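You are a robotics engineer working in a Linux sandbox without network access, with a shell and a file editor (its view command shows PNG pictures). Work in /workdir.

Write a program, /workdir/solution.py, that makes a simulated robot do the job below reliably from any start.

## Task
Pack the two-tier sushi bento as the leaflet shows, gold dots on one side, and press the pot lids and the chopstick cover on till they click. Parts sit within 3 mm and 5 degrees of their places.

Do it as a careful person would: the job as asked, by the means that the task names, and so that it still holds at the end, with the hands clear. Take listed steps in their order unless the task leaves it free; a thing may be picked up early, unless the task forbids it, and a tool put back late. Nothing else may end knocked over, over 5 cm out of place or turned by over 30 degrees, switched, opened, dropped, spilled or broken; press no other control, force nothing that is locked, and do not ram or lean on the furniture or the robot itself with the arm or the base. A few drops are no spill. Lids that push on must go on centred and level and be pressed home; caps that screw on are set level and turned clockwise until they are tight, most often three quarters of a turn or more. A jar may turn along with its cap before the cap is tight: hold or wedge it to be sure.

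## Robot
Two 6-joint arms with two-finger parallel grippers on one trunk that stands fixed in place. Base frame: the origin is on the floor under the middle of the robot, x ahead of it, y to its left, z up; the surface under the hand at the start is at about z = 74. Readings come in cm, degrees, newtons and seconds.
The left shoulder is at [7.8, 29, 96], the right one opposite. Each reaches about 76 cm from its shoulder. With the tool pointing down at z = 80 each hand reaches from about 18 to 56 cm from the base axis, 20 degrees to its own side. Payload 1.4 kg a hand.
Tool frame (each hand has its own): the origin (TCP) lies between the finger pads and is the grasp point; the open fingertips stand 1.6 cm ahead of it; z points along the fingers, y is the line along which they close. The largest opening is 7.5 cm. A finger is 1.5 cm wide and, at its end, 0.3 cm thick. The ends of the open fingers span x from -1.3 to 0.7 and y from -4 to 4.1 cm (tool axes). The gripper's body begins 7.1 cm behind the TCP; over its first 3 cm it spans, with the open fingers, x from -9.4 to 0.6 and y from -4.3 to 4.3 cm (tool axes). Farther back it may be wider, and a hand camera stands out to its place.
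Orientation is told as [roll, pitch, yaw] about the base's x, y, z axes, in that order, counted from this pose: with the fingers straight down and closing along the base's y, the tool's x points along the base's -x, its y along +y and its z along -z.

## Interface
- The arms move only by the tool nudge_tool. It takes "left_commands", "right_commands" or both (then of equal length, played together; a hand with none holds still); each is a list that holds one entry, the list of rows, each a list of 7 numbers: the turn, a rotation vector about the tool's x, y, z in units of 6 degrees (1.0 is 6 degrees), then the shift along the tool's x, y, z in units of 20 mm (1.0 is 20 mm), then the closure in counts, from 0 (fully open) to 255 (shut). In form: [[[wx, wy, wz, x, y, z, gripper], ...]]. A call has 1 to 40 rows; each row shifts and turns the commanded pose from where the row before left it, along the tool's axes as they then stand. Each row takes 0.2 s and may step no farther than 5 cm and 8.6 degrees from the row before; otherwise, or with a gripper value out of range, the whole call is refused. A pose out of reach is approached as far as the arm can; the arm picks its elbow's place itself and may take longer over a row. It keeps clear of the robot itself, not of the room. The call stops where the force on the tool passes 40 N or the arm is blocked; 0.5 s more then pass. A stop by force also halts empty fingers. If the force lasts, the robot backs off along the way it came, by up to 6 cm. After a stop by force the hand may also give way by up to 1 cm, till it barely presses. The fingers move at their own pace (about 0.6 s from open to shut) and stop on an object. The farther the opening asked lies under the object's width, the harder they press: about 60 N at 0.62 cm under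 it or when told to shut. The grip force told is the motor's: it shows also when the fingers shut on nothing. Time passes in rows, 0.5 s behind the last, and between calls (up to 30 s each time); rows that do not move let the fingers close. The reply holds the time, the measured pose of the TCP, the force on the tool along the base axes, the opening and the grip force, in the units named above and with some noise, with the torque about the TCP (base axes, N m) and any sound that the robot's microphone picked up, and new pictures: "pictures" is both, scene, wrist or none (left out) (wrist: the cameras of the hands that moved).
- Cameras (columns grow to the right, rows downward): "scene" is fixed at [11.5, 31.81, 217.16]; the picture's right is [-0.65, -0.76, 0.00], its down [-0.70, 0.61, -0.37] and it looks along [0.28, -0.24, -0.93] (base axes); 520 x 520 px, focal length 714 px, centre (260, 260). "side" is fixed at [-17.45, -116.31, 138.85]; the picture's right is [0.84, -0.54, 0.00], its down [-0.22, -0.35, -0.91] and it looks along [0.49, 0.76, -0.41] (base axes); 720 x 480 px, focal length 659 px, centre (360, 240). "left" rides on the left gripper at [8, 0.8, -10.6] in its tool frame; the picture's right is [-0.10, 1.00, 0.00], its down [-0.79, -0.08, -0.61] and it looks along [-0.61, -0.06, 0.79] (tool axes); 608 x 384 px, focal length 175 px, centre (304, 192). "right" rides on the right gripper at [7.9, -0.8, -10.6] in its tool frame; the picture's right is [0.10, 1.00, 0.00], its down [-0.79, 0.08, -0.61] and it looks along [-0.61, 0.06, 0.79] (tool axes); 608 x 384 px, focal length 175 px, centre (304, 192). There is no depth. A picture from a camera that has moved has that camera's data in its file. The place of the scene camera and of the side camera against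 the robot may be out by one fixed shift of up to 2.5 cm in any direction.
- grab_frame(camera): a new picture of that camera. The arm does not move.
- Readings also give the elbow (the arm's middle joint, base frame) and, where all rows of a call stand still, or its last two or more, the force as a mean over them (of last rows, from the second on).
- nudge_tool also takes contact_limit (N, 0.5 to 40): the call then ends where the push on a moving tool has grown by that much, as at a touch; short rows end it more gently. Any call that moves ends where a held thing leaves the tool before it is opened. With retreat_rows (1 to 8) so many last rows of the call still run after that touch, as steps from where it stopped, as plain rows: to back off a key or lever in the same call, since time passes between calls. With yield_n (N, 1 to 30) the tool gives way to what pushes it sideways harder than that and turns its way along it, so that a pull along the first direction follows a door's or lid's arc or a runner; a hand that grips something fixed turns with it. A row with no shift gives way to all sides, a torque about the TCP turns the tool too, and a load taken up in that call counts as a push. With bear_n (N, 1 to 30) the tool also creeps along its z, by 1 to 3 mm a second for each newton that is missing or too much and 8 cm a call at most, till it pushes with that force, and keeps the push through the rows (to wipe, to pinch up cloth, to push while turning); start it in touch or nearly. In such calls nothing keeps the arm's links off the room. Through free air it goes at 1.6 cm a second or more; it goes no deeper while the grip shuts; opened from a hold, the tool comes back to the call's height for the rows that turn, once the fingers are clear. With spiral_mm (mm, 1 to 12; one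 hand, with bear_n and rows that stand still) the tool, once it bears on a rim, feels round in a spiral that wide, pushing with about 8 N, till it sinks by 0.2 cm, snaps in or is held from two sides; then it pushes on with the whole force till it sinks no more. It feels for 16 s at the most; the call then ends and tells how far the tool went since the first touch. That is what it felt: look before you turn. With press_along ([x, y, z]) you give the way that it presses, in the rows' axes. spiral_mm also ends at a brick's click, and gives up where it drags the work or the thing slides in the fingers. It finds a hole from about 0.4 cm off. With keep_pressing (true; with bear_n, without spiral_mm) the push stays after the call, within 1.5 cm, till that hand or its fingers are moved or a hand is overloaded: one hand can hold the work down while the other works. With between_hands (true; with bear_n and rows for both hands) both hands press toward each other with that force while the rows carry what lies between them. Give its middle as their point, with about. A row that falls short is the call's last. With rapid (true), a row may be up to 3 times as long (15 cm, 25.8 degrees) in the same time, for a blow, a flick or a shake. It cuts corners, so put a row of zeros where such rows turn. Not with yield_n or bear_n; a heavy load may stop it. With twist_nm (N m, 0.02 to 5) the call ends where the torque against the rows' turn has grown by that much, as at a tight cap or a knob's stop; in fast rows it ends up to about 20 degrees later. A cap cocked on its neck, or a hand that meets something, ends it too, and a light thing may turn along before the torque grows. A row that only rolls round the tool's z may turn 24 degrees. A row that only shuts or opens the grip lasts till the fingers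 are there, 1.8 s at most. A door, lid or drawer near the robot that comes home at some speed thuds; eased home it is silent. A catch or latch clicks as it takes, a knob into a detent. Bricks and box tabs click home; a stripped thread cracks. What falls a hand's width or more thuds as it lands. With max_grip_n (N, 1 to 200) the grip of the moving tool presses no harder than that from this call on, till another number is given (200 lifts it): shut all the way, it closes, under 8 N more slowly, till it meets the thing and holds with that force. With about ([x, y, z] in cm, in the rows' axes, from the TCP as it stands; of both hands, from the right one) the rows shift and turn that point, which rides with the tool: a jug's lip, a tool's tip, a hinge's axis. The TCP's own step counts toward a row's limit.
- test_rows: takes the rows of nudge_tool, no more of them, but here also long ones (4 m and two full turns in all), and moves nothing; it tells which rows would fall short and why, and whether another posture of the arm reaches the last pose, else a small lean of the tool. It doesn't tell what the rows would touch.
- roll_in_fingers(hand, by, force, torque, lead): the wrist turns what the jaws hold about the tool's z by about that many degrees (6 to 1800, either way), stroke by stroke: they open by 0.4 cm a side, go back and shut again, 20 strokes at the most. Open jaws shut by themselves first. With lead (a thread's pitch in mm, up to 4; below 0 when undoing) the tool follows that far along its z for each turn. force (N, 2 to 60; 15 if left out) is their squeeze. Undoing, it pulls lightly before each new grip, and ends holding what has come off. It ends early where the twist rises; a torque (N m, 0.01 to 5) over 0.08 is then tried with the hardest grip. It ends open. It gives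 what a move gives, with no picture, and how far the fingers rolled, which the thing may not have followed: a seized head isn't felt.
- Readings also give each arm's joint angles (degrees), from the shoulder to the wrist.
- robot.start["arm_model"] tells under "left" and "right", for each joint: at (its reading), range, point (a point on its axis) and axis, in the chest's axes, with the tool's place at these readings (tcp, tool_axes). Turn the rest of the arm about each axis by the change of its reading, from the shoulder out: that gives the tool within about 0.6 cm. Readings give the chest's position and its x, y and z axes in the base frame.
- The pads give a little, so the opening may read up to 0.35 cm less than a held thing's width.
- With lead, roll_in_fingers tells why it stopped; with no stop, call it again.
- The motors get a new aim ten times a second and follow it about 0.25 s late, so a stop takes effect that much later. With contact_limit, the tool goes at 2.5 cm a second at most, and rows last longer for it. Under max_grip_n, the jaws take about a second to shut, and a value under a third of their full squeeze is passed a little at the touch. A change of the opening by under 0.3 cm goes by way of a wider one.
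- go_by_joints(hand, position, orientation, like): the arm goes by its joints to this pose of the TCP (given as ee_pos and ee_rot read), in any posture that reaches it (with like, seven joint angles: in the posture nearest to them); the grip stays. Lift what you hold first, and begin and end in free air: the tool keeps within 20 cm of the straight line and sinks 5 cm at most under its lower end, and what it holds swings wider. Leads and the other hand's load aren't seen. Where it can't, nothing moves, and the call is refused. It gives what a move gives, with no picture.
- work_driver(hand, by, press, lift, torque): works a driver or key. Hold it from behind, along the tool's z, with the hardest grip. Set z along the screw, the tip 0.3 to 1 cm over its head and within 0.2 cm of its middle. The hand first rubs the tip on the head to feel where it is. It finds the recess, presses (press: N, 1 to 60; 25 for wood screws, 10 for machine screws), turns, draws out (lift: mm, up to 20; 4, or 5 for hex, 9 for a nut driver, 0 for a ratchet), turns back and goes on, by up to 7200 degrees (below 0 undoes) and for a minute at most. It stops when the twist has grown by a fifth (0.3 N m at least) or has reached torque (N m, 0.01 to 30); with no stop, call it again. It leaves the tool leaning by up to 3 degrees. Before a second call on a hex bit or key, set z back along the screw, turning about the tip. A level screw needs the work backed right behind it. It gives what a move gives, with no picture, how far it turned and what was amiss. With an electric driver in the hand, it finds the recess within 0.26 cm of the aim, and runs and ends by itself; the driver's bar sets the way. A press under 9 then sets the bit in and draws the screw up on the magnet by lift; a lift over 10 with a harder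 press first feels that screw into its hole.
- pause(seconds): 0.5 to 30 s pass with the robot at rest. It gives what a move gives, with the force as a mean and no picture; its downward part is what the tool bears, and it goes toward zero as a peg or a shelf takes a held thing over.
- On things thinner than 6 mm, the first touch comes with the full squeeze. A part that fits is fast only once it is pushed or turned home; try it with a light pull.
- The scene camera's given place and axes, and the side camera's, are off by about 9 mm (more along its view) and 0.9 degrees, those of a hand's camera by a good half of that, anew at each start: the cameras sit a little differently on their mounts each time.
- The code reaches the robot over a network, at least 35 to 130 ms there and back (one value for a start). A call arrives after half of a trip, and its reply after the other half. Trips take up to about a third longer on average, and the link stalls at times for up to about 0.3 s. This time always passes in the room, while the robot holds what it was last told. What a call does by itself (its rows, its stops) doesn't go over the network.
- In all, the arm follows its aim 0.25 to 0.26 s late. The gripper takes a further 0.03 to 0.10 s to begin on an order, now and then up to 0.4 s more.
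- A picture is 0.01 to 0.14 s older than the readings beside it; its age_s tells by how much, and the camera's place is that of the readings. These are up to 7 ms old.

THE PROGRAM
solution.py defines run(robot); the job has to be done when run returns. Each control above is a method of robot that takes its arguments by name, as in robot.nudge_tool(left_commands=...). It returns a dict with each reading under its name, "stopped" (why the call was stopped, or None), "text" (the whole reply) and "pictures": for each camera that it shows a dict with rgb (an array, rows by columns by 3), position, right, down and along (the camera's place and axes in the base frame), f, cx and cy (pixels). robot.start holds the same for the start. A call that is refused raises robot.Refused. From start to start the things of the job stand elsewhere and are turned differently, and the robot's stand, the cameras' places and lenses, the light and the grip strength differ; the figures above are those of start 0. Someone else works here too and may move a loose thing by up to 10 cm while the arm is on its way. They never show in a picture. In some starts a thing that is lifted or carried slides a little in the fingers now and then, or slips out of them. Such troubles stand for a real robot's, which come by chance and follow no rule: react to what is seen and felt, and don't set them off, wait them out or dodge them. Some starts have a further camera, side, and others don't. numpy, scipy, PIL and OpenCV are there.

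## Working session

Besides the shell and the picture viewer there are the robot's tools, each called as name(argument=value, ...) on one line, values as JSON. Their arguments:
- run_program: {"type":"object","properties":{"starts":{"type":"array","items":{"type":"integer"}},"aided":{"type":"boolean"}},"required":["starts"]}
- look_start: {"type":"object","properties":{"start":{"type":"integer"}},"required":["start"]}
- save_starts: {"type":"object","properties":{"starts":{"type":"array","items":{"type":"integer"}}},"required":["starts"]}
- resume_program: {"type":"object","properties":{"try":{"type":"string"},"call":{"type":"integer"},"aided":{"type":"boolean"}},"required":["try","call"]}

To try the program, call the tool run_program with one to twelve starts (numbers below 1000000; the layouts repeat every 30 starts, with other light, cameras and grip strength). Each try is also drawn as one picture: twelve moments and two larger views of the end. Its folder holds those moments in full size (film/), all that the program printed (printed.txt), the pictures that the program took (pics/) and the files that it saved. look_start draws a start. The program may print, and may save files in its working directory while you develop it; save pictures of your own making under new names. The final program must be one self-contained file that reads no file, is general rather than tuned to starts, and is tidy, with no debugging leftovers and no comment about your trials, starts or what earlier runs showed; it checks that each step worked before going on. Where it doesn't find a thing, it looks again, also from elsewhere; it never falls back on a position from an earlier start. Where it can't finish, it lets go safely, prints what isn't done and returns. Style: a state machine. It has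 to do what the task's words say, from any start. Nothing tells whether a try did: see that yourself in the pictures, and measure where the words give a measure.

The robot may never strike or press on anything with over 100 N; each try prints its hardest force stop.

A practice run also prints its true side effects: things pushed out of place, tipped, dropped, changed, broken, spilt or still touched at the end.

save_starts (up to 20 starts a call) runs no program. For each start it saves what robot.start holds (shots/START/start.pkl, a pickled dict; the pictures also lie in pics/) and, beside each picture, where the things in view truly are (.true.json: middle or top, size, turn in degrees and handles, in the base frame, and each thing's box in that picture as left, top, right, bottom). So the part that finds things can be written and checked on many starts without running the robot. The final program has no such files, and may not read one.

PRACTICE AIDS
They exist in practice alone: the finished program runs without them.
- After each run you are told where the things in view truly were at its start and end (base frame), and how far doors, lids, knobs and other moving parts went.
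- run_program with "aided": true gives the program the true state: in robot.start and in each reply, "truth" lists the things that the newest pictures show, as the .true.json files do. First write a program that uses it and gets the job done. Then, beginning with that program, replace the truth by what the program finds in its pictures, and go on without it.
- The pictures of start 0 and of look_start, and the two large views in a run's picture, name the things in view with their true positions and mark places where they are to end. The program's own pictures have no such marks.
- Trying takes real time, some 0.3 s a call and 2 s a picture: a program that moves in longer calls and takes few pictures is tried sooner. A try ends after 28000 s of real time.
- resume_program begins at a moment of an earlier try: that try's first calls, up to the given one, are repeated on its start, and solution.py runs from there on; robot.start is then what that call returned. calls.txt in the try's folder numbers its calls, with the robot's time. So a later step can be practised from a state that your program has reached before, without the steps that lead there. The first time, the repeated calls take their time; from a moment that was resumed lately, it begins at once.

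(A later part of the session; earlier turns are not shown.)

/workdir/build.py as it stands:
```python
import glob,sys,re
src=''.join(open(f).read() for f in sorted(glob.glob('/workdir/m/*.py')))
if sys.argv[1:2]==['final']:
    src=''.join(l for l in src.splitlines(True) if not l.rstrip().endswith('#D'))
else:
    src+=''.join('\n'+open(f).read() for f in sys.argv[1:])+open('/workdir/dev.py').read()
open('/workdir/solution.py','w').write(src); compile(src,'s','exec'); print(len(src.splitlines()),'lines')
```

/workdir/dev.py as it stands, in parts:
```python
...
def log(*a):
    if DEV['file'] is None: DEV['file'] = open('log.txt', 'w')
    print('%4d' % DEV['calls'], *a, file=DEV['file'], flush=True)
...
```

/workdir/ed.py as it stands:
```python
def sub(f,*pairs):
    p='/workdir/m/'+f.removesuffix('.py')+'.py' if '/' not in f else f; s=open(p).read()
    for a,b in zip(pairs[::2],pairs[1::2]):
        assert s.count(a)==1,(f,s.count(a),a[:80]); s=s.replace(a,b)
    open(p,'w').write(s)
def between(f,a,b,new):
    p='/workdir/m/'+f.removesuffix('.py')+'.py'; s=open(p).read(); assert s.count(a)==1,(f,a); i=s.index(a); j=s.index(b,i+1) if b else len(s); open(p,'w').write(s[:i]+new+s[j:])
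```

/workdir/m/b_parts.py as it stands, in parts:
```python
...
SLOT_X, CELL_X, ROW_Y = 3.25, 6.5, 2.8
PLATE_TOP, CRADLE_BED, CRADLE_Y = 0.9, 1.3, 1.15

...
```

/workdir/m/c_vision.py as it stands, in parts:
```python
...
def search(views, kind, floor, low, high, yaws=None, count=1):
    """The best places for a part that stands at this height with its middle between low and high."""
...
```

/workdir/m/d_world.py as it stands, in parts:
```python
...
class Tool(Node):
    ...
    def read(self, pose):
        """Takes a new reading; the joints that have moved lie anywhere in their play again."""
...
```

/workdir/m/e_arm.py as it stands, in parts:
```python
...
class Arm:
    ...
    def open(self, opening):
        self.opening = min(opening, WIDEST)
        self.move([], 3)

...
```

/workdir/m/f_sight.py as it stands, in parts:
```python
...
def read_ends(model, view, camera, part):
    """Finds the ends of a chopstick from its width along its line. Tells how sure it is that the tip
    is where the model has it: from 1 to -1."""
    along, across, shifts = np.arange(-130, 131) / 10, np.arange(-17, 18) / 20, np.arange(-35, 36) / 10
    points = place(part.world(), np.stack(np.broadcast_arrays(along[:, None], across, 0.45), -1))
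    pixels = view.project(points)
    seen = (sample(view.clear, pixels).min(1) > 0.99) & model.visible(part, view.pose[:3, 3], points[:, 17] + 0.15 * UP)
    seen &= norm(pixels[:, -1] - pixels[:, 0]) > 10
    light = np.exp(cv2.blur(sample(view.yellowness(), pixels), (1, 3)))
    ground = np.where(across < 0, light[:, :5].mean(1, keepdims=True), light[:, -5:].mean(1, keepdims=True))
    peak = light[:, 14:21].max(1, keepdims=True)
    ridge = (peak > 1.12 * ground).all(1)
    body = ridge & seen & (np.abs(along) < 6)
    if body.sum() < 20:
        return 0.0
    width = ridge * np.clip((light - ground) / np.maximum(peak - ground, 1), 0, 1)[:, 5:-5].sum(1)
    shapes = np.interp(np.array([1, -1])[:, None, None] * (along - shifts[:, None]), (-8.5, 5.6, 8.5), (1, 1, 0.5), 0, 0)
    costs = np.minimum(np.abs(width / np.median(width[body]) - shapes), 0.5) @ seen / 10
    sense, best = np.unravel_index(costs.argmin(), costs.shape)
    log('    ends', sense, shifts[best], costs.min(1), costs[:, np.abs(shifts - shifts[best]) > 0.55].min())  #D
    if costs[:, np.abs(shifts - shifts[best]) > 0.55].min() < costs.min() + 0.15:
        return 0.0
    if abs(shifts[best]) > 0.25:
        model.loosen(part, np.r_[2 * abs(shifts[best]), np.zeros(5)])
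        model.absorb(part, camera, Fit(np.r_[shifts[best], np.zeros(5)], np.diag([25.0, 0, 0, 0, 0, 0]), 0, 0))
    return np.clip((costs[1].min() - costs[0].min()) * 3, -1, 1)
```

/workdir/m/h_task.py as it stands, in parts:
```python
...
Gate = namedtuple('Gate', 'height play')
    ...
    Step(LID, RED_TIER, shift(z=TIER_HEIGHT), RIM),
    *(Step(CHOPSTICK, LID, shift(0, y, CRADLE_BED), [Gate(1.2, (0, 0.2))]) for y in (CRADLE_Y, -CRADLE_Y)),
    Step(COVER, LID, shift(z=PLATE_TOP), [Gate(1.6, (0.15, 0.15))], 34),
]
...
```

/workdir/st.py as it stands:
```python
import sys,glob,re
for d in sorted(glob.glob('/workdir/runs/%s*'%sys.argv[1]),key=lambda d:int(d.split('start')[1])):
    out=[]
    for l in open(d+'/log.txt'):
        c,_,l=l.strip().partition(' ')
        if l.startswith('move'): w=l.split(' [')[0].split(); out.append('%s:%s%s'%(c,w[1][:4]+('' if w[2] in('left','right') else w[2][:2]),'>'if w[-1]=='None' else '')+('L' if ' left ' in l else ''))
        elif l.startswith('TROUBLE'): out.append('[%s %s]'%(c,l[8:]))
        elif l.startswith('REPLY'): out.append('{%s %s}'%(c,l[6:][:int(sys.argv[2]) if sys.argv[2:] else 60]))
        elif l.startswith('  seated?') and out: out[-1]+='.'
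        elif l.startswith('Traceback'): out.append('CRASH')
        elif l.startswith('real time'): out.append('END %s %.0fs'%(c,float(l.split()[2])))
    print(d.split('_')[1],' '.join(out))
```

```bash
cd /workdir && cat > /tmp/e3.py <<'E'
from ed import *
sub('f_sight', '''    ridge = (peak > 1.12 * ground).all(1)
''', '''    ridge = (peak > 1.12 * ground).all(1)
    seen &= ridge | (peak < 1.12 * ground).all(1)
''', "    if costs[:, np.abs(shifts - shifts[best]) > 0.55].min() < costs.min() + 0.15:\n",
"    if costs[:, np.abs(shifts - shifts[best]) > 0.55].min() < costs.min() + 0.15 or costs.min() > seen.sum() / 110:\n",
"costs.min(1), costs[:, np.abs(shifts - shifts[best]) > 0.55].min())  #D", "'%.2f %.2f %.2f/%.2f' % (*costs.min(1), costs[:, np.abs(shifts - shifts[best]) > 0.55].min(), seen.sum() / 110))  #D")
sub('b_parts', "PLATE_TOP, CRADLE_BED, CRADLE_Y = 0.9, 1.3, 1.15", "PLATE_TOP, CRADLE_BED, CRADLE_Y = 1.0, 1.65, 1.15")
sub('h_task', "[Gate(1.2, (0, 0.2))]", "[Gate(0.9, (0, 0.2))]", "[Gate(1.6, (0.15, 0.15))]", "[Gate(1.5, (0.15, 0.15))]")
E
PYTHONPATH=. python /tmp/e3.py; export OMP_NUM_THREADS=1; (python rp.py 021_start8 284 & python rp.py 021_start5 215; wait); for s in 8 5; do echo $s; grep -h "ends" /tmp/rp/021_start$s/log.txt | awk '{printf "%s:%s %s [%s %s %s] | ", $1,$3,$4,$5,$6,$7} END{print ""}' ; done; grep -h -A12 '"bento lid"' shots/3/pics/*scene*.true.json | tr -d ' \n' | cut -c1-300; echo "PATIENCE = 4" > x_short.py; python build.py x_short.py
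```

```text
8
42:1 0.0 [2.32 1.01 1.65/2.10] | 42:1 -1.6 [1.28 0.72 0.95/1.83] | 149:0 0.0 [0.84 2.06 1.35/1.91] | 149:0 -0.1 [1.06 2.06 1.43/1.88] | 151:0 -0.1 [0.64 1.79 0.95/1.83] | 151:0 0.0 [0.35 0.94 0.66/1.09] | 159:0 0.0 [0.27 1.00 0.62/0.83] | 159:0 0.0 [0.31 0.85 0.67/0.93] | 162:0 -0.2 [0.39 1.18 0.79/0.91] | 162:0 0.0 [0.31 0.83 0.69/0.92] | 167:0 0.0 [0.30 0.89 0.68/0.74] | 167:0 0.0 [0.31 0.87 0.66/1.13] | 169:0 0.1 [0.12 0.80 0.43/0.72] | 175:0 0.1 [0.11 0.84 0.37/0.70] | 184:0 0.0 [0.27 0.91 0.48/0.72] | 190:0 0.0 [1.09 2.09 1.26/2.05] | 192:0 0.0 [1.06 2.07 1.24/2.05] | 194:0 -0.1 [0.74 1.84 1.17/1.60] | 200:0 0.0 [0.29 0.93 0.51/0.83] | 203:0 0.1 [0.25 0.88 0.49/0.78] | 208:0 0.1 [0.09 0.81 0.49/0.73] | 211:0 0.1 [0.11 0.79 0.32/0.71] | 215:0 0.1 [0.12 0.85 0.49/0.73] | 222:0 0.0 [0.34 0.98 0.50/0.74] | 228:0 0.1 [0.92 1.94 1.09/2.05] | 230:0 0.0 [1.02 1.98 1.21/2.05] | 232:0 0.0 [0.80 1.82 1.23/1.58] | 237:0 0.1 [0.33 0.95 0.53/0.88] | 240:0 0.1 [0.30 0.88 0.53/0.78] | 246:0 0.1 [0.12 0.84 0.59/0.75] | 249:0 0.1 [0.21 0.88 0.42/0.73] | 256:0 0.1 [0.12 0.85 0.37/0.71] | 264:0 0.0 [0.36 1.00 0.51/0.74] | 270:0 0.1 [0.93 1.94 1.04/2.02] | 272:0 -0.1 [1.18 1.91 1.46/1.54] | 274:0 0.0 [1.15 1.83 1.64/1.66] | 280:0 0.0 [0.37 1.04 0.65/0.90] | 283:0 0.0 [0.43 1.25 0.76/0.91] | 
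5
95:1 -0.5 [1.48 0.97 1.32/1.65] | 95:1 0.1 [1.00 0.38 0.74/1.26] | 101:0 0.0 [1.18 1.66 1.47/1.73] | 101:0 -0.1 [0.42 1.10 0.72/1.24] | 108:0 0.0 [0.67 1.19 1.02/1.43] | 108:0 0.0 [0.26 0.88 0.58/0.95] | 113:0 0.0 [1.04 1.53 1.37/1.61] | 113:0 -0.1 [0.36 1.02 0.69/1.02] | 147:0 0.0 [1.09 2.20 1.69/2.15] | 147:0 -0.1 [1.27 2.46 1.94/2.36] | 149:0 0.0 [0.77 1.83 1.15/1.80] | 149:0 0.0 [0.73 1.43 1.06/1.46] | 164:0 0.0 [0.62 1.77 1.07/1.26] | 164:0 0.0 [0.33 1.03 0.65/1.00] | 168:0 0.0 [0.53 1.69 0.98/1.18] | 168:0 0.0 [0.32 0.98 0.66/0.99] | 176:0 0.1 [1.25 2.23 1.88/2.35] | 176:0 0.2 [1.12 2.17 1.66/2.36] | 182:0 -0.3 [0.84 1.18 0.99/1.39] | 182:0 0.0 [0.32 0.74 0.47/1.03] | 189:0 -0.5 [0.99 1.70 1.16/1.47] | 189:0 0.1 [0.28 0.62 0.41/0.86] | 192:0 -0.4 [1.00 1.83 1.20/1.45] | 192:0 0.0 [0.26 0.56 0.38/0.79] | 198:0 -0.7 [0.81 1.26 0.88/0.75] | 198:0 -0.2 [0.44 0.88 0.57/1.13] | 201:0 -0.1 [0.20 0.39 0.29/0.78] | 201:0 0.0 [0.66 1.71 1.06/2.05] | 207:0 -0.1 [0.15 0.35 0.27/0.76] | 207:0 0.0 [0.71 1.83 1.28/2.07] | 215:0 -0.5 [0.17 0.50 0.32/0.76] | 215:0 0.0 [0.59 1.67 1.04/2.04] | 
{"time_s":0.0,"things":[{"name":"blackbentotier","centre":[49.1,-21.3,76.1],"size":[20.0,13.5,4.2],"yaw":-95.0,"tilt":0,"foot_top_z":[74.0,78.2],"box":[202,205,317,308]},{"name":"redbentotier","centre":[56.7,-47.8,76.4],"size":[20.0,13.5,4.8],"yaw":-83.0,"tilt":0,"foot_top_z":[74.0,78.8],"box":[112,
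2244 lines
```

run_program(starts=[10,19,0,14,21,23,6], aided=true)

```text
start 10: the program ran to its end; ended at 2772 s after 1835 calls; force stops 0; side effects: none; picture: runs/022_start10/film.png
truly, at the start (base frame, cm): black bento tier middle [42.5, -25.0, 76.1], turned -90.0 degrees; red bento tier middle [53.8, -49.0, 76.4], turned -79.0 degrees; bento divider middle [24.5, 15.1, 75.9], turned -97.0 degrees; bento divider middle [27.6, 14.7, 75.9], turned -97.0 degrees; bento divider middle [30.8, 14.3, 75.9], turned -97.0 degrees; carrot maki middle [62.0, 13.3, 75.3], turned 131.0 degrees; carrot maki middle [61.7, 0.8, 75.3], turned -146.0 degrees; avocado maki middle [52.2, -2.3, 75.9], turned -148.0 degrees; avocado maki middle [40.5, 22.4, 75.3], turned -71.0 degrees; cabbage maki middle [36.1, -11.5, 75.3], turned -87.0 degrees; cabbage maki middle [40.0, 0.2, 75.6], turned 16.0 degrees; rice paper roll middle [44.6, 9.1, 76.1], turned 111.0 degrees; rice ball middle [26.6, -2.4, 75.7], turned -84.0 degrees; peanut sauce pot middle [30.5, -63.5, 75.1], turned -22.0 degrees; chilli sauce pot middle [39.0, -75.1, 75.1], turned -25.0 degrees; bento lid middle [33.7, -46.4, 75.2], turned 0.0 degrees
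truly, at the end (base frame, cm): black bento tier middle [42.5, -25.0, 76.1], turned -90.0 degrees; red bento tier middle [42.5, -25.0, 80.0], turned -90.0 degrees; bento divider middle [42.6, -28.3, 80.1], turned 180.0 degrees; bento divider middle [42.5, -21.8, 75.9], turned 180.0 degrees; bento divider middle [42.6, -28.3, 75.9], turned -180.0 degrees; carrot maki middle [39.8, -18.6, 75.7], turned 136.0 degrees; carrot maki middle [45.4, -18.7, 75.7], turned -135.0 degrees; avocado maki middle [45.3, -25.0, 75.7], turned -90.0 degrees; avocado maki middle [39.7, -25.1, 75.7], turned -70.0 degrees; cabbage maki middle [45.3, -31.5, 75.7], turned -51.0 degrees; cabbage maki middle [39.8, -31.5, 75.7], turned 28.0 degrees; rice paper roll middle [42.3, -18.8, 80.1], turned 90.0 degrees; rice ball middle [42.3, -24.3, 79.9], turned -90.0 degrees; peanut sauce pot middle [39.6, -31.6, 79.7], turned 114.0 degrees; chilli sauce pot middle [45.3, -31.6, 79.7], turned -26.0 degrees; bento lid middle [42.5, -25.1, 83.0], turned 90.0 degrees

start 19: the program ran to its end; ended at 1865 s after 1138 calls; force stops 0; side effects: none; picture: runs/022_start19/film.png
truly, at the start (base frame, cm): black bento tier middle [37.2, -24.0, 76.1], turned -90.0 degrees; red bento tier middle [48.6, -50.8, 76.4], turned -107.0 degrees; bento divider middle [21.9, 13.9, 75.9], turned -74.0 degrees; bento divider middle [25.0, 14.7, 75.9], turned -74.0 degrees; bento divider middle [28.1, 15.6, 75.9], turned -74.0 degrees; carrot maki middle [61.7, 10.6, 75.3], turned -128.0 degrees; carrot maki middle [44.0, 11.8, 75.9], turned -100.0 degrees; avocado maki middle [26.5, -4.6, 75.8], turned -96.0 degrees; avocado maki middle [36.5, 21.9, 75.3], turned -66.0 degrees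; cabbage maki middle [44.4, 21.7, 75.3], turned 149.0 degrees; cabbage maki middle [60.8, 0.2, 75.3], turned 147.0 degrees; rice paper roll middle [38.0, -8.7, 76.1], turned -71.0 degrees; rice ball middle [35.1, 6.2, 75.7], turned 109.0 degrees; peanut sauce pot middle [22.5, -72.4, 75.1], turned -172.0 degrees; chilli sauce pot middle [46.4, -69.2, 75.1], turned 29.0 degrees; bento lid middle [29.5, -49.0, 75.2], turned -90.0 degrees
truly, at the end (base frame, cm): black bento tier middle [37.3, -23.9, 76.1], turned -90.0 degrees; red bento tier middle [37.4, -23.9, 80.0], turned -90.0 degrees; bento divider middle [37.4, -27.0, 80.1], turned 180.0 degrees; bento divider middle [37.3, -27.1, 75.9], turned 180.0 degrees; bento divider middle [37.4, -20.7, 75.9], turned 180.0 degrees; carrot maki middle [34.6, -17.4, 75.7], turned -123.0 degrees; carrot maki middle [40.2, -17.5, 75.7], turned -87.0 degrees; avocado maki middle [40.0, -23.9, 75.7], turned -80.0 degrees; avocado maki middle [34.6, -24.0, 75.7], turned -80.0 degrees; cabbage maki middle [34.4, -30.5, 75.7], turned 139.0 degrees; cabbage maki middle [40.1, -30.4, 75.7], turned 27.0 degrees; rice paper roll middle [38.0, -8.7, 76.1], turned -71.0 degrees; rice ball middle [35.1, 6.2, 75.7], turned 109.0 degrees; peanut sauce pot middle [34.5, -30.4, 79.7], turned -51.0 degrees; chilli sauce pot middle [40.1, -30.3, 79.7], turned 150.0 degrees; bento lid middle [29.5, -49.0, 75.2], turned -90.0 degrees
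Not done: pot lid, pot lid, rice paper roll, rice ball, lid, chopstick, chopstick, chopstick cover
Because the pot lid is not where it was

start 0: the program ran to its end; ended at 855 s after 470 calls; force stops 0; side effects: none; picture: runs/022_start0/film.png
truly, at the start (base frame, cm): black bento tier middle [50.7, -9.5, 76.1], turned -85.0 degrees; red bento tier middle [61.1, -32.9, 76.4], turned -90.0 degrees; bento divider middle [39.4, 24.3, 75.9], turned -81.0 degrees; bento divider middle [42.6, 24.8, 75.9], turned -81.0 degrees; bento divider middle [45.7, 25.3, 75.9], turned -81.0 degrees; carrot maki middle [36.9, 11.5, 75.7], turned 100.0 degrees; carrot maki middle [57.5, 40.9, 75.3], turned 12.0 degrees; avocado maki middle [68.9, 4.6, 75.8], turned -159.0 degrees; avocado maki middle [56.5, 11.7, 75.9], turned 31.0 degrees; cabbage maki middle [60.4, 5.1, 75.9], turned 78.0 degrees; cabbage maki middle [43.2, 40.2, 75.3], turned 171.0 degrees; rice paper roll middle [65.9, 12.6, 76.1], turned -65.0 degrees; rice ball middle [46.1, 9.1, 75.7], turned 106.0 degrees; peanut sauce pot middle [34.2, -35.3, 75.1], turned 86.0 degrees; chilli sauce pot middle [65.1, -51.9, 75.1], turned -126.0 degrees; bento lid middle [44.7, -31.7, 75.2], turned -90.0 degrees
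truly, at the end (base frame, cm): black bento tier middle [50.5, -9.4, 76.1], turned -85.0 degrees; red bento tier middle [61.1, -32.9, 76.4], turned -90.0 degrees; bento divider middle [39.5, 24.3, 76.0], turned -81.0 degrees; bento divider middle [50.1, -6.2, 75.9], turned 5.0 degrees; bento divider middle [50.7, -12.6, 75.9], turned 5.0 degrees; carrot maki middle [52.7, -3.0, 75.7], turned 123.0 degrees; carrot maki middle [47.0, -3.1, 75.7], turned -86.0 degrees; avocado maki middle [68.9, 4.6, 75.8], turned -159.0 degrees; avocado maki middle [53.3, -9.2, 75.7], turned 64.0 degrees; cabbage maki middle [60.4, 5.1, 75.9], turned 78.0 degrees; cabbage maki middle [43.2, 40.2, 75.3], turned 171.0 degrees; rice paper roll middle [65.9, 12.6, 76.1], turned -65.0 degrees; rice ball middle [46.1, 9.1, 75.7], turned 106.0 degrees; peanut sauce pot middle [34.2, -35.3, 75.1], turned 86.0 degrees; chilli sauce pot middle [65.1, -51.9, 75.1], turned -126.0 degrees; bento lid middle [44.7, -31.7, 75.2], turned -90.0 degrees
Not done: avocado maki, cabbage maki, cabbage maki, red tier, divider, chilli pot, peanut pot, pot lid, pot lid, rice paper roll, rice ball, lid, chopstick, chopstick, chopstick cover
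Because the avocado maki is out of reach

start 14: the program ran to its end; ended at 2729 s after 1655 calls; force stops 0; side effects: none; picture: runs/022_start14/film.png
truly, at the start (base frame, cm): black bento tier middle [44.0, -25.4, 76.1], turned -86.0 degrees; red bento tier middle [54.4, -49.3, 76.4], turned -110.0 degrees; bento divider middle [31.2, 14.0, 75.9], turned -90.0 degrees; bento divider middle [34.4, 14.0, 75.9], turned -90.0 degrees; bento divider middle [37.6, 14.0, 75.9], turned -90.0 degrees; carrot maki middle [68.3, -0.1, 75.3], turned -74.0 degrees; carrot maki middle [59.9, -0.7, 75.3], turned -90.0 degrees; avocado maki middle [60.6, -8.4, 75.3], turned -135.0 degrees; avocado maki middle [41.0, 26.8, 75.3], turned -27.0 degrees; cabbage maki middle [35.8, -10.5, 75.6], turned 160.0 degrees; cabbage maki middle [32.5, 3.5, 75.3], turned -119.0 degrees; rice paper roll middle [48.9, -8.9, 76.1], turned -90.0 degrees; rice ball middle [24.5, -2.3, 75.3], turned 64.0 degrees; peanut sauce pot middle [27.6, -76.5, 75.1], turned 88.0 degrees; chilli sauce pot middle [33.1, -70.5, 75.1], turned 78.0 degrees; bento lid middle [33.5, -51.3, 75.2], turned -87.0 degrees
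truly, at the end (base frame, cm): black bento tier middle [44.2, -25.4, 76.1], turned -86.0 degrees; red bento tier middle [44.3, -25.3, 80.0], turned -86.0 degrees; bento divider middle [44.6, -28.5, 80.1], turned -176.0 degrees; bento divider middle [43.9, -22.1, 75.9], turned -176.0 degrees; bento divider middle [44.5, -28.6, 75.9], turned -176.0 degrees; carrot maki middle [46.5, -18.7, 75.7], turned -5.0 degrees; carrot maki middle [40.9, -19.1, 75.7], turned 140.0 degrees; avocado maki middle [47.0, -25.1, 75.7], turned -75.0 degrees; avocado maki middle [41.4, -25.5, 75.7], turned 175.0 degrees; cabbage maki middle [47.4, -31.4, 75.7], turned 79.0 degrees; cabbage maki middle [42.0, -32.0, 75.7], turned -64.0 degrees; rice paper roll middle [43.7, -19.1, 80.1], turned -85.0 degrees; rice ball middle [44.1, -24.7, 79.9], turned -86.0 degrees; peanut sauce pot middle [41.9, -32.0, 79.7], turned 64.0 degrees; chilli sauce pot middle [47.5, -31.6, 79.7], turned 67.0 degrees; bento lid middle [44.4, -25.3, 83.0], turned 94.0 degrees

start 21: the program ran to its end; ended at 1581 s after 908 calls; force stops 0; side effects: none; picture: runs/022_start21/film.png
truly, at the start (base frame, cm): black bento tier middle [46.9, -23.3, 76.1], turned -95.0 degrees; red bento tier middle [56.2, -46.9, 76.4], turned -89.0 degrees; bento divider middle [32.1, 12.5, 75.9], turned -94.0 degrees; bento divider middle [35.3, 12.3, 75.9], turned -94.0 degrees; bento divider middle [38.4, 12.1, 75.9], turned -94.0 degrees; carrot maki middle [71.4, 6.9, 75.3], turned -83.0 degrees; carrot maki middle [39.5, -6.0, 75.8], turned 122.0 degrees; avocado maki middle [61.3, -9.6, 75.6], turned 28.0 degrees; avocado maki middle [51.2, 24.4, 75.3], turned -102.0 degrees; cabbage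 maki middle [59.0, 0.1, 75.9], turned 129.0 degrees; cabbage maki middle [60.6, 23.5, 75.3], turned -150.0 degrees; rice paper roll middle [48.1, 12.3, 76.1], turned 137.0 degrees; rice ball middle [32.5, -2.5, 75.5], turned 55.0 degrees; peanut sauce pot middle [28.6, -56.5, 75.1], turned 63.0 degrees; chilli sauce pot middle [66.3, -70.1, 75.1], turned -157.0 degrees; bento lid middle [39.9, -49.1, 75.2], turned -88.0 degrees
truly, at the end (base frame, cm): black bento tier middle [46.9, -23.3, 76.1], turned -95.0 degrees; red bento tier middle [46.9, -23.4, 80.0], turned -96.0 degrees; bento divider middle [46.6, -26.6, 80.1], turned 174.0 degrees; bento divider middle [47.3, -20.1, 75.9], turned 174.0 degrees; bento divider middle [46.7, -26.4, 75.9], turned 174.0 degrees; carrot maki middle [44.8, -16.6, 75.7], turned -64.0 degrees; carrot maki middle [50.2, -17.3, 75.7], turned -165.0 degrees; avocado maki middle [49.7, -23.6, 75.7], turned 109.0 degrees; avocado maki middle [44.2, -23.0, 75.7], turned -90.0 degrees; cabbage maki middle [49.0, -30.0, 75.7], turned 166.0 degrees; cabbage maki middle [43.6, -29.6, 75.7], turned -149.0 degrees; rice paper roll middle [48.1, 12.3, 76.1], turned 137.0 degrees; rice ball middle [32.5, -2.5, 75.5], turned 55.0 degrees; peanut sauce pot middle [28.6, -56.5, 75.1], turned 63.0 degrees; chilli sauce pot middle [66.3, -70.1, 75.1], turned -157.0 degrees; bento lid middle [39.9, -49.1, 75.2], turned -88.0 degrees
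Not done: chilli pot, peanut pot, pot lid, pot lid, rice paper roll, rice ball, lid, chopstick, chopstick, chopstick cover
Because the chilli pot is out of reach

start 23: the program ran to its end; ended at 1745 s after 1072 calls; force stops 0; side effects: none; picture: runs/022_start23/film.png
truly, at the start (base frame, cm): black bento tier middle [42.8, -11.0, 76.1], turned -80.0 degrees; red bento tier middle [52.0, -34.0, 76.4], turned -90.0 degrees; bento divider middle [27.6, 29.5, 75.9], turned -89.0 degrees; bento divider middle [30.8, 29.5, 75.9], turned -89.0 degrees; bento divider middle [34.0, 29.6, 75.9], turned -89.0 degrees; carrot maki middle [23.7, 13.8, 75.3], turned 117.0 degrees; carrot maki middle [65.2, 35.2, 75.3], turned 10.0 degrees; avocado maki middle [48.9, 21.7, 75.9], turned 94.0 degrees; avocado maki middle [63.3, 15.3, 75.3], turned 149.0 degrees; cabbage maki middle [59.3, 27.4, 75.7], turned -103.0 degrees; cabbage maki middle [45.3, 37.9, 75.3], turned -98.0 degrees; rice paper roll middle [46.6, 13.9, 76.1], turned -92.0 degrees; rice ball middle [37.1, 12.0, 75.6], turned -170.0 degrees; peanut sauce pot middle [30.0, -59.1, 75.1], turned -19.0 degrees; chilli sauce pot middle [40.0, -43.7, 75.1], turned 70.0 degrees; bento lid middle [32.1, -31.8, 75.2], turned -4.0 degrees
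truly, at the end (base frame, cm): black bento tier middle [42.8, -11.0, 76.1], turned -80.0 degrees; red bento tier middle [52.0, -34.0, 76.4], turned -90.0 degrees; bento divider middle [27.9, 29.6, 75.9], turned -90.0 degrees; bento divider middle [42.2, -7.8, 75.9], turned -170.0 degrees; bento divider middle [43.4, -14.1, 75.9], turned -170.0 degrees; carrot maki middle [44.4, -4.2, 75.7], turned 171.0 degrees; carrot maki middle [39.0, -4.9, 75.7], turned -68.0 degrees; avocado maki middle [40.1, -11.5, 75.7], turned 16.0 degrees; avocado maki middle [45.5, -10.5, 75.7], turned 104.0 degrees; cabbage maki middle [64.5, 35.0, 75.3], turned -85.0 degrees; cabbage maki middle [45.3, 37.9, 75.3], turned -98.0 degrees; rice paper roll middle [46.6, 13.9, 76.1], turned -92.0 degrees; rice ball middle [37.1, 12.0, 75.6], turned -170.0 degrees; peanut sauce pot middle [30.0, -59.1, 75.1], turned -19.0 degrees; chilli sauce pot middle [40.0, -43.7, 75.1], turned 70.0 degrees; bento lid middle [32.1, -31.8, 75.2], turned -4.0 degrees
Not done: cabbage maki, cabbage maki, red tier, divider, chilli pot, peanut pot, pot lid, pot lid, rice paper roll, rice ball, lid, chopstick, chopstick, chopstick cover
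Because the cabbage maki meets something on its way down

start 6: the program ran to its end; ended at 2712 s after 1718 calls; force stops 0; side effects: none; picture: runs/022_start6/film.png
truly, at the start (base frame, cm): black bento tier middle [42.5, -15.1, 76.1], turned -84.0 degrees; red bento tier middle [55.8, -51.9, 76.4], turned 107.0 degrees; bento divider middle [28.6, 18.6, 75.9], turned -85.0 degrees; bento divider middle [31.7, 18.9, 75.9], turned -85.0 degrees; bento divider middle [34.9, 19.1, 75.9], turned -85.0 degrees; carrot maki middle [21.7, 2.8, 75.3], turned -60.0 degrees; carrot maki middle [34.7, 1.4, 75.8], turned 101.0 degrees; avocado maki middle [61.9, 24.9, 75.3], turned -35.0 degrees; avocado maki middle [28.9, 34.1, 75.3], turned -46.0 degrees; cabbage maki middle [48.8, 24.6, 75.9], turned -90.0 degrees; cabbage maki middle [71.4, 15.3, 75.3], turned 105.0 degrees; rice paper roll middle [57.6, 0.3, 75.9], turned -137.0 degrees; rice ball middle [49.1, 33.6, 75.3], turned -150.0 degrees; peanut sauce pot middle [22.5, -35.9, 75.1], turned 14.0 degrees; chilli sauce pot middle [26.4, -55.7, 75.1], turned 62.0 degrees; bento lid middle [33.7, -41.5, 75.2], turned -89.0 degrees
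truly, at the end (base frame, cm): black bento tier middle [42.5, -15.1, 76.1], turned -84.0 degrees; red bento tier middle [40.8, -33.8, 79.2], turned -89.0 degrees; bento divider middle [42.9, -19.4, 77.5], turned -174.0 degrees; bento divider middle [42.1, -11.9, 75.9], turned -174.0 degrees; bento divider middle [42.8, -18.3, 75.9], turned -174.0 degrees; carrot maki middle [39.3, -8.9, 75.7], turned -67.0 degrees; carrot maki middle [44.6, -8.5, 75.7], turned 158.0 degrees; avocado maki middle [45.2, -14.9, 75.7], turned -40.0 degrees; avocado maki middle [39.7, -15.2, 75.7], turned 172.0 degrees; cabbage maki middle [40.4, -21.8, 75.7], turned -77.0 degrees; cabbage maki middle [45.9, -21.2, 75.7], turned 95.0 degrees; rice paper roll middle [39.6, -32.1, 79.8], turned -78.0 degrees; rice ball middle [40.6, -36.2, 78.6], turned -103.0 degrees; peanut sauce pot middle [38.1, -40.3, 77.7], turned 173.0 degrees; chilli sauce pot middle [43.9, -41.3, 77.8], turned 163.0 degrees; bento lid middle [33.7, -41.5, 75.2], turned -89.0 degrees
Not done: divider, lid, chopstick, chopstick, chopstick cover
Because the red tier is not to be found
```

```bash
cd /workdir; python st.py 022 | cut -c1-1300; cat runs/022_start6/printed.txt | head
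```

```text
start0 43:diviL.. 113:diviL... 196:carrma. 265:carrmaL. 329:avocma>L. 369:avocma. [449 the avocado maki is out of reach] [454 the avocado maki is out of reach] [459 the avocado maki is out of reach] [464 the avocado maki is out of reach] [469 the avocado maki is out of reach] END 470 609s
start6 45:divi... 126:divi...... [264 the divider does not go in]... 314:carrma. 382:carrma>. 426:carrma. 482:carrma. 533:carrma>L. 587:carrmaL. [646 the avocado maki is not where it was] 652:avocma>L. 693:avocma. 743:avocmaL. 806:cabbma>L. 848:cabbma. 912:cabbma>L. 953:cabbma. 1032:redti {1053 stopped in row 8 (right hand): the held thing left the tool;} [1053 the right arm stopped: stopped in row 8 (right hand): the held thing left the tool; the commanded pose is now the measured one] 1056:redti. 1109:divi.. 1167:chilpo. 1221:peanpo. 1274:potli {1307 None [] {'heard': 'snap'}}. 1318:potli {1360 None [] {'heard': 'snap'}}. 1374:ricepa>. 1426:ricepa. 1485:ricepa. 1557:riceba>L. 1596:riceba. 1651:divi [1675 the red tier is not where it was] [1682 the red tier is not to be found] [1688 the red tier is not to be found] [1694 the red tier is not to be found] [1700 the red tier is not to be found] END 1718 1875s
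start10 43:divi.. 95:divi.. 153:carrma>L. 212:carrma. 279:carrma. 336:carrma>L. 384:carrma. 446:carrma. 497:avocma. 574:avocma>L. 611:avocma. 669:cabbma. 715:cabbma. 769:cabbma. 847:redti. 904:divi.. 965:chilpo. 1022:peanpo. 1071:potli>. 1115:potli {1146 None [] {'heard': 'snap'}}. 1156:potli {1198 None [] {'heard': 'snap'}}. 1209:ricepa {1229 None [] {'right hand out of reach, approached as far as the } [1229 the right arm stopped: right hand out of reach, approached as far as the arm can]. 1266:riceba. 1334:riceba. 1397:riceba. 1457:riceba. 1524:riceba. 1595:lid. 1652:chop. 1695:chop. 1743:chop. 1787:chopco {1824 None [] {'heard': 'snap'}}. END 1835 1923s
start14 43:divi.. 100:divi.. 154:carrma> [158 the carrot maki is not where it was] 166:carrma>. 220:carrma. 295:carrma>L. 336:carrma. 391:carrma. 456:avocma. 532:avocma>L. 570:avocma. 624:avocma. 687:cabbma. 746:cabbma. 823:redti. 885:divi.. 944:chilpo. 988:peanpo. 1035:potli>. 1075:potli {1113 None [] {'heard': 'snap'}}. 1123:potli {1156 None [] {'heard': 'snap'}}. 1167:ricepa. 1244:ricepa. 1295:riceba. 1346:riceba. 1404:riceba. 1455:lid. 1510:chop. 1551:chop. 1604:chopco {1645 None [] {'heard': 'snap'}}. END 1655 1852s
start19 43:divi.. 98:divi.. 156:carrma. 221:carrma. 275:carrma>L. 317:carrma. 382:avocma. [445 the avocado maki is not where it was] 451:avocma>L. 492:avocma. 552:cabbma>. 621:cabbma. 696:cabbma. 748:cabbma>L. 793:cabbma. 864:redti. 920:divi.. 983:chilpo.. 1044:peanpo. [1093 the pot lid is not where it was] [1111 the pot lid is not where it was] [1125 the pot lid is not where it was] [1131 the pot lid is not where it was] [1137 the pot lid is not where it was] END 1138 1255s
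start21 43:divi.. 97:divi.. 159:carrma. 226:carrma>L. 269:carrma. 334:avocma>. 382:avocma. 446:avocma>L. 488:avocma. 549:cabbma>L. 589:cabbma. 649:cabbma>L. 694:cabbma. 766:redti. 820:divi.. [879 the chilli pot is out of reach] [886 the chilli pot is out of reach] [893 the chilli pot is out of reach] [900 the chilli pot is out of reach] [907 the chilli pot is out of reach] END 908 1046s
start23 45:diviL.. 144:diviL.. 202:carrmaL. 274:carrma>. [311 the carrot maki meets something on its way down]. [325 the carrot maki meets something on its way down]. [339 the carrot maki meets something on its way down] 365:carrmaL. 428:carrmaL. 498:carrma. 557:carrmaL. 631:avocmaL. 703:avocma. 753:avocma. 822:avocmaL. 881:avocma. [934 the cabbage maki is not where it was] 940:cabbma>L. [970 the cabbage maki meets something on its way down]. [985 the cabbage maki meets something on its way down] 1008:cabbma>L. [1037 the cabbage maki meets something on its way down]. [1051 the cabbage maki meets something on its way down] END 1072 1161s
Not done: divider, lid, chopstick, chopstick, chopstick cover
Because the red tier is not to be found
```

View /workdir/runs/022_start10/film.png

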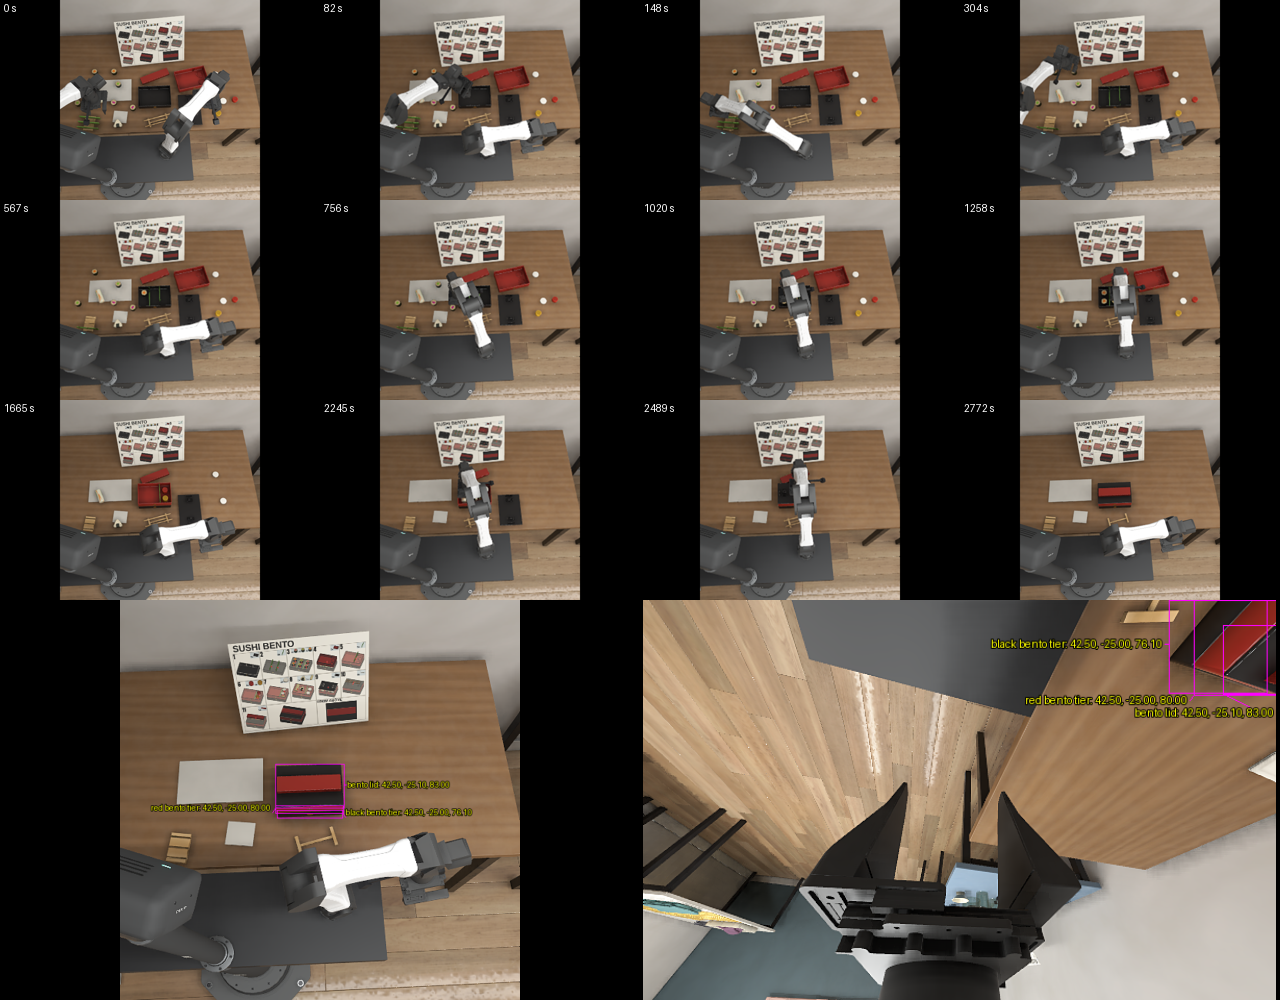

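```bash
cd /workdir && cat > ck.py <<'E'
import sys,glob,re,numpy as np,collections
"""per check: estimated offset (host frame) and true offset"""
S=collections.defaultdict(list)
for d in sorted(sum((glob.glob(f'runs/{p}*') for p in sys.argv[2:]),[])):
    L=open(d+'/log.txt').read().split('\n'); state=''; shove=''; arm=''
    for i,l in enumerate(L):
        m=re.search(r'STATE (\w+)',l)
        if m: state=m.group(1)
        if 'shove' in l: shove+=' '+l.split()[2]
        m=re.search(r' move .* (left|right) ',l)
        if m: shove=''; arm=m.group(1)[0]; g=l[l.index('['):]
        m=re.search(r'^ *(\d+) CHECK ([a-z ]+) \[(.*)\]',l)
        if m and re.search(sys.argv[1],m.group(2)):
            e=np.array(m.group(3).split(),float); flat=L[i+1] if 'flat' in L[i+1] else ''
            rel=re.search(r'rel \[(.*)\]',L[i+2]) if flat else None
            yaw=re.search(r'yaw (\S+)',L[i+2]) if rel else None
            print(d[-7:].split('t')[-1],m.group(1),state[:3],m.group(2)[:9],arm,'z%.2f l%.0f'%(e[2],np.hypot(*e[3:5])),re.sub(r'\s+',' ',flat[11:]),'err',re.sub(r'\s+',' ',rel.group(1)) if rel else '',yaw.group(1) if yaw else '','| shove',shove if state=='CHECK' else '')
E
python ck.py "maki" 022 | grep CHE | cut -c1-110
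```

```text
0 261 CHE carrot ma r z-0.05 l0  [0.18 0.07] 0.19 0.1 err  0.12 0.14 -0.01 -0.0 | shove  0.20 0.12 0.08
0 324 CHE carrot ma l z0.02 l1  [-0.15 0. ] 0.15 0.1 err 0.12 0.08 0.  -0.0 | shove  0.04
0 444 CHE avocado m r z-0.03 l1  [-0. 0.07] 0.07 0.1 err  0.06 0.05 -0.01 -0.0 | shove  0.36 0.17 0.26
10 277 CHE carrot ma r z-0.03 l1  [0.24 0.07] 0.25 0.2 err 0.07 0.06 0.01 -0.0 | shove  0.27 0.11 0.11
10 331 CHE carrot ma r z-0.05 l1  [0.04 0.2 ] 0.20 0.2 err 0.07 0.07 0.01 -0.0 | shove  0.09
10 444 CHE carrot ma r z-0.00 l1  [0.2 0.07] 0.21 0.3 err -0.06 0.09 0.01 -0.0 | shove  0.20 0.19 0.16
10 495 CHE carrot ma r z-0.00 l1  [0.02 0.02] 0.03 0.2 err -0.01 0.06 0.01 -0.0 | shove  0.17 0.06
10 569 CHE avocado m r z-0.06 l1  [0.03 0.02] 0.03 0.2 err  0.11 -0.01 -0.01 0.0 | shove  0.26 0.33 0.10
10 667 CHE avocado m r z-0.02 l0  [0.06 0.05] 0.08 0.1 err  0.05 0.03 -0.  0.0 | shove  0.26 0.11 0.06
10 713 CHE cabbage m r z-0.07 l1  [0.27 0.01] 0.27 0.2 err  0.14 -0.06 -0.02 -0.0 | shove  0.07
10 766 CHE cabbage m r z-0.05 l1  [ 0.03 -0.03] 0.04 0.2 err  0.1 -0.01 -0.02 0.0 | shove  0.08
10 827 CHE cabbage m r z-0.04 l0  [0.03 0.08] 0.09 0.1 err  0.11 -0.04 -0.02 0.0 | shove  0.26 0.01
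14 290 CHE carrot ma r z0.06 l1  [-0.02 0.02] 0.03 0.3 err  0.03 0.11 -0.01 0.0 | shove  0.20 0.17 0.12
14 386 CHE carrot ma r z0.05 l2  [ 0.18 -0.2 ] 0.27 0.3 err -0.11 0.11 -0.01 -0.0 | shove  0.05
14 454 CHE carrot ma r z0.03 l2  [-0.02 -0.07] 0.07 0.4 err  0.01 0.02 -0.  0.0 | shove  0.08
14 515 CHE avocado m r z0.15 l1  [-0.01 0.02] 0.02 0.2 err  0.11 -0. 0.01 0.0 | shove  0.30 0.19 0.05
14 619 CHE avocado m r z0.00 l2  [-0.05 -0.25] 0.26 0.3 err  0.04 -0.05 -0.  0.0 | shove  0.26 0.09
14 685 CHE avocado m r z0.08 l1  [-0.07 0.02] 0.08 0.2 err  0.02 -0.01 0.01 0.0 | shove  0.19 0.17 0.08
14 743 CHE cabbage m r z0.02 l1  [-0.14 -0.09] 0.17 0.3 err -0.06 -0.15 0.01 -0.0 | shove  0.17 0.17 0.05
14 805 CHE cabbage m r z0.03 l1  [ 0.08 -0.04] 0.09 0.2 err -0.06 -0.17 0.02 -0.0 | shove  0.13 0.12 0.08
19 219 CHE carrot ma r z-0.06 l2  [ 0.15 -0.31] 0.35 0.5 err  0.09 0.14 -0.03 -0.0 | shove  0.37 0.04
19 270 CHE carrot ma r z0.06 l1  [-0.04 0.14] 0.14 0.4 err -0. 0.15 -0.  -0.0 | shove  0.06
19 380 CHE carrot ma r z0.07 l1  [ 0.02 -0.02] 0.03 0.2 err -0.04 0.07 0.01 -0.0 | shove  0.26 0.21 0.14
19 442 CHE avocado m r z0.01 l1  [ 0.03 -0.02] 0.04 0.3 err  0.07 -0.04 -0.  0.0 | shove  0.31 0.08
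19 547 CHE avocado m r z0.04 l1  [0.1 0.1] 0.14 0.2 err -0. -0.01 0.  0.0 | shove  0.26 0.03
19 694 CHE cabbage m r z0.03 l1  [ 0.01 -0.21] 0.21 0.4 err  0.07 -0.01 0.  0.0 | shove  0.15 0.15 0.14
19 743 CHE cabbage m r z0.04 l1  [0.06 0.03] 0.07 0.2 err  0.03 -0.06 0.01 -0.0 | shove  0.02
19 846 CHE cabbage m r z0.00 l1  [ 0.15 -0.12] 0.20 0.2 err -0.01 -0.06 -0.01 0.0 | shove  0.22 0.09
21 221 CHE carrot ma r z-0.00 l2  [0.15 0.03] 0.15 0.4 err  0.13 0.04 -0.04 -0.0 | shove  0.45 0.06
21 329 CHE carrot ma r z0.08 l1  [0.04 0.01] 0.04 0.3 err -0.08 -0.01 -0.05 -0.0 | shove  0.14 0.14 0.11
21 441 CHE avocado m r z0.05 l1  [0.12 0.06] 0.13 0.3 err  0.03 -0.1 0.01 -0.0 | shove  0.25 0.03
21 544 CHE avocado m r z0.02 l1  [0.05 0.05] 0.07 0.3 err -0.05 -0.09 -0.01 0.0 | shove  0.20 0.03
21 644 CHE cabbage m r z-0.02 l1  [ 0.05 -0.02] 0.05 0.3 err  0.03 -0.09 0.04 -0.0 | shove  0.13 0.19 0.07
21 748 CHE cabbage m r z0.03 l1  [0.09 0.07] 0.12 0.1 err -0.06 -0. 0.02 0.0 | shove  0.25 0.06
23 269 CHE carrot ma l z-0.04 l1  [-0.2 0.19] 0.27 0.2 err 0.11 0.13 0.01 -0.0 | shove  0.22 0.03
23 423 CHE carrot ma l z-0.06 l1  [-0.39 0.18] 0.42 0.2 err 0.04 0.12 0.01 0.0 | shove  0.05
23 496 CHE carrot ma l z-0.03 l1  [-0.35 0.13] 0.37 0.2 err 0.11 0.07 0.01 -0.0 | shove  0.16 0.10
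23 554 CHE carrot ma r z-0.08 l0  [0.07 0.06] 0.09 0.1 err -0.02 0.06 0.01 -0.0 | shove  0.03
23 628 CHE carrot ma l z-0.02 l1  [-0.16 0.12] 0.20 0.1 err -0.07 -0.05 -0.  0.0 | shove  0.14 0.11 0.06
23 698 CHE avocado m l z-0.07 l1  [-0.2 0.13] 0.24 0.3 err 0.14 0.03 0.  -0.0 | shove  0.19 0.08
23 751 CHE avocado m r z-0.03 l1  [-0.19 0.1 ] 0.22 0.2 err 0.11 0.03 0.01 -0.0 | shove  0.01
23 819 CHE avocado m r z-0.11 l1  [-0.03 0.01] 0.03 0.3 err  0.05 0.06 -0.  0.0 | shove  0.10 0.09
23 879 CHE avocado m l z-0.01 l1  [-0.2 0.07] 0.21 0.2 err -0.02 -0.02 -0.01 -0.0 | shove  0.13 0.09
23 931 CHE avocado m r z-0.02 l1  [0.05 0.06] 0.08 0.2 err  0.02 -0.07 -0.01 -0.0 | shove  0.05
6 377 CHE carrot ma r z-0.08 l1  [0.11 0.2 ] 0.23 0.3 err  0.15 0.15 -0.02 0.0 | shove  0.14 0.12 0.12
6 480 CHE carrot ma r z-0.13 l1  [ 0.14 -0.24] 0.28 0.5 err  0.21 0.07 -0.03 -0.0 | shove  0.19 0.08
6 528 CHE carrot ma r z-0.07 l1  [0.1 0.09] 0.13 0.2 err  0.15 0.15 -0.02 -0.0 | shove  0.10
6 643 CHE carrot ma l z-0.06 l1  [0.03 0.2 ] 0.20 0.3 err -0.01 0.1 -0.01 0.0 | shove  0.13 0.07
6 740 CHE avocado m r z-0.10 l1  [0.08 0.02] 0.08 0.3 err  0.11 0.09 -0.01 -0.0 | shove  0.08
6 801 CHE avocado m l z-0.08 l0  [-0.16 0.02] 0.17 0.1 err  0.02 -0. -0.  -0.0 | shove  0.13 0.07
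6 907 CHE cabbage m r z-0.12 l1  [-0.04 0.03] 0.06 0.3 err  0.16 -0.04 -0.02 -0.0 | shove  0.24 0.19 0.02
6 1012 CHE cabbage m r z-0.11 l0  [0.04 0.05] 0.06 0.1 err  0.01 -0.08 -0.01 0.0 | shove  0.24 0.18 0.02
```

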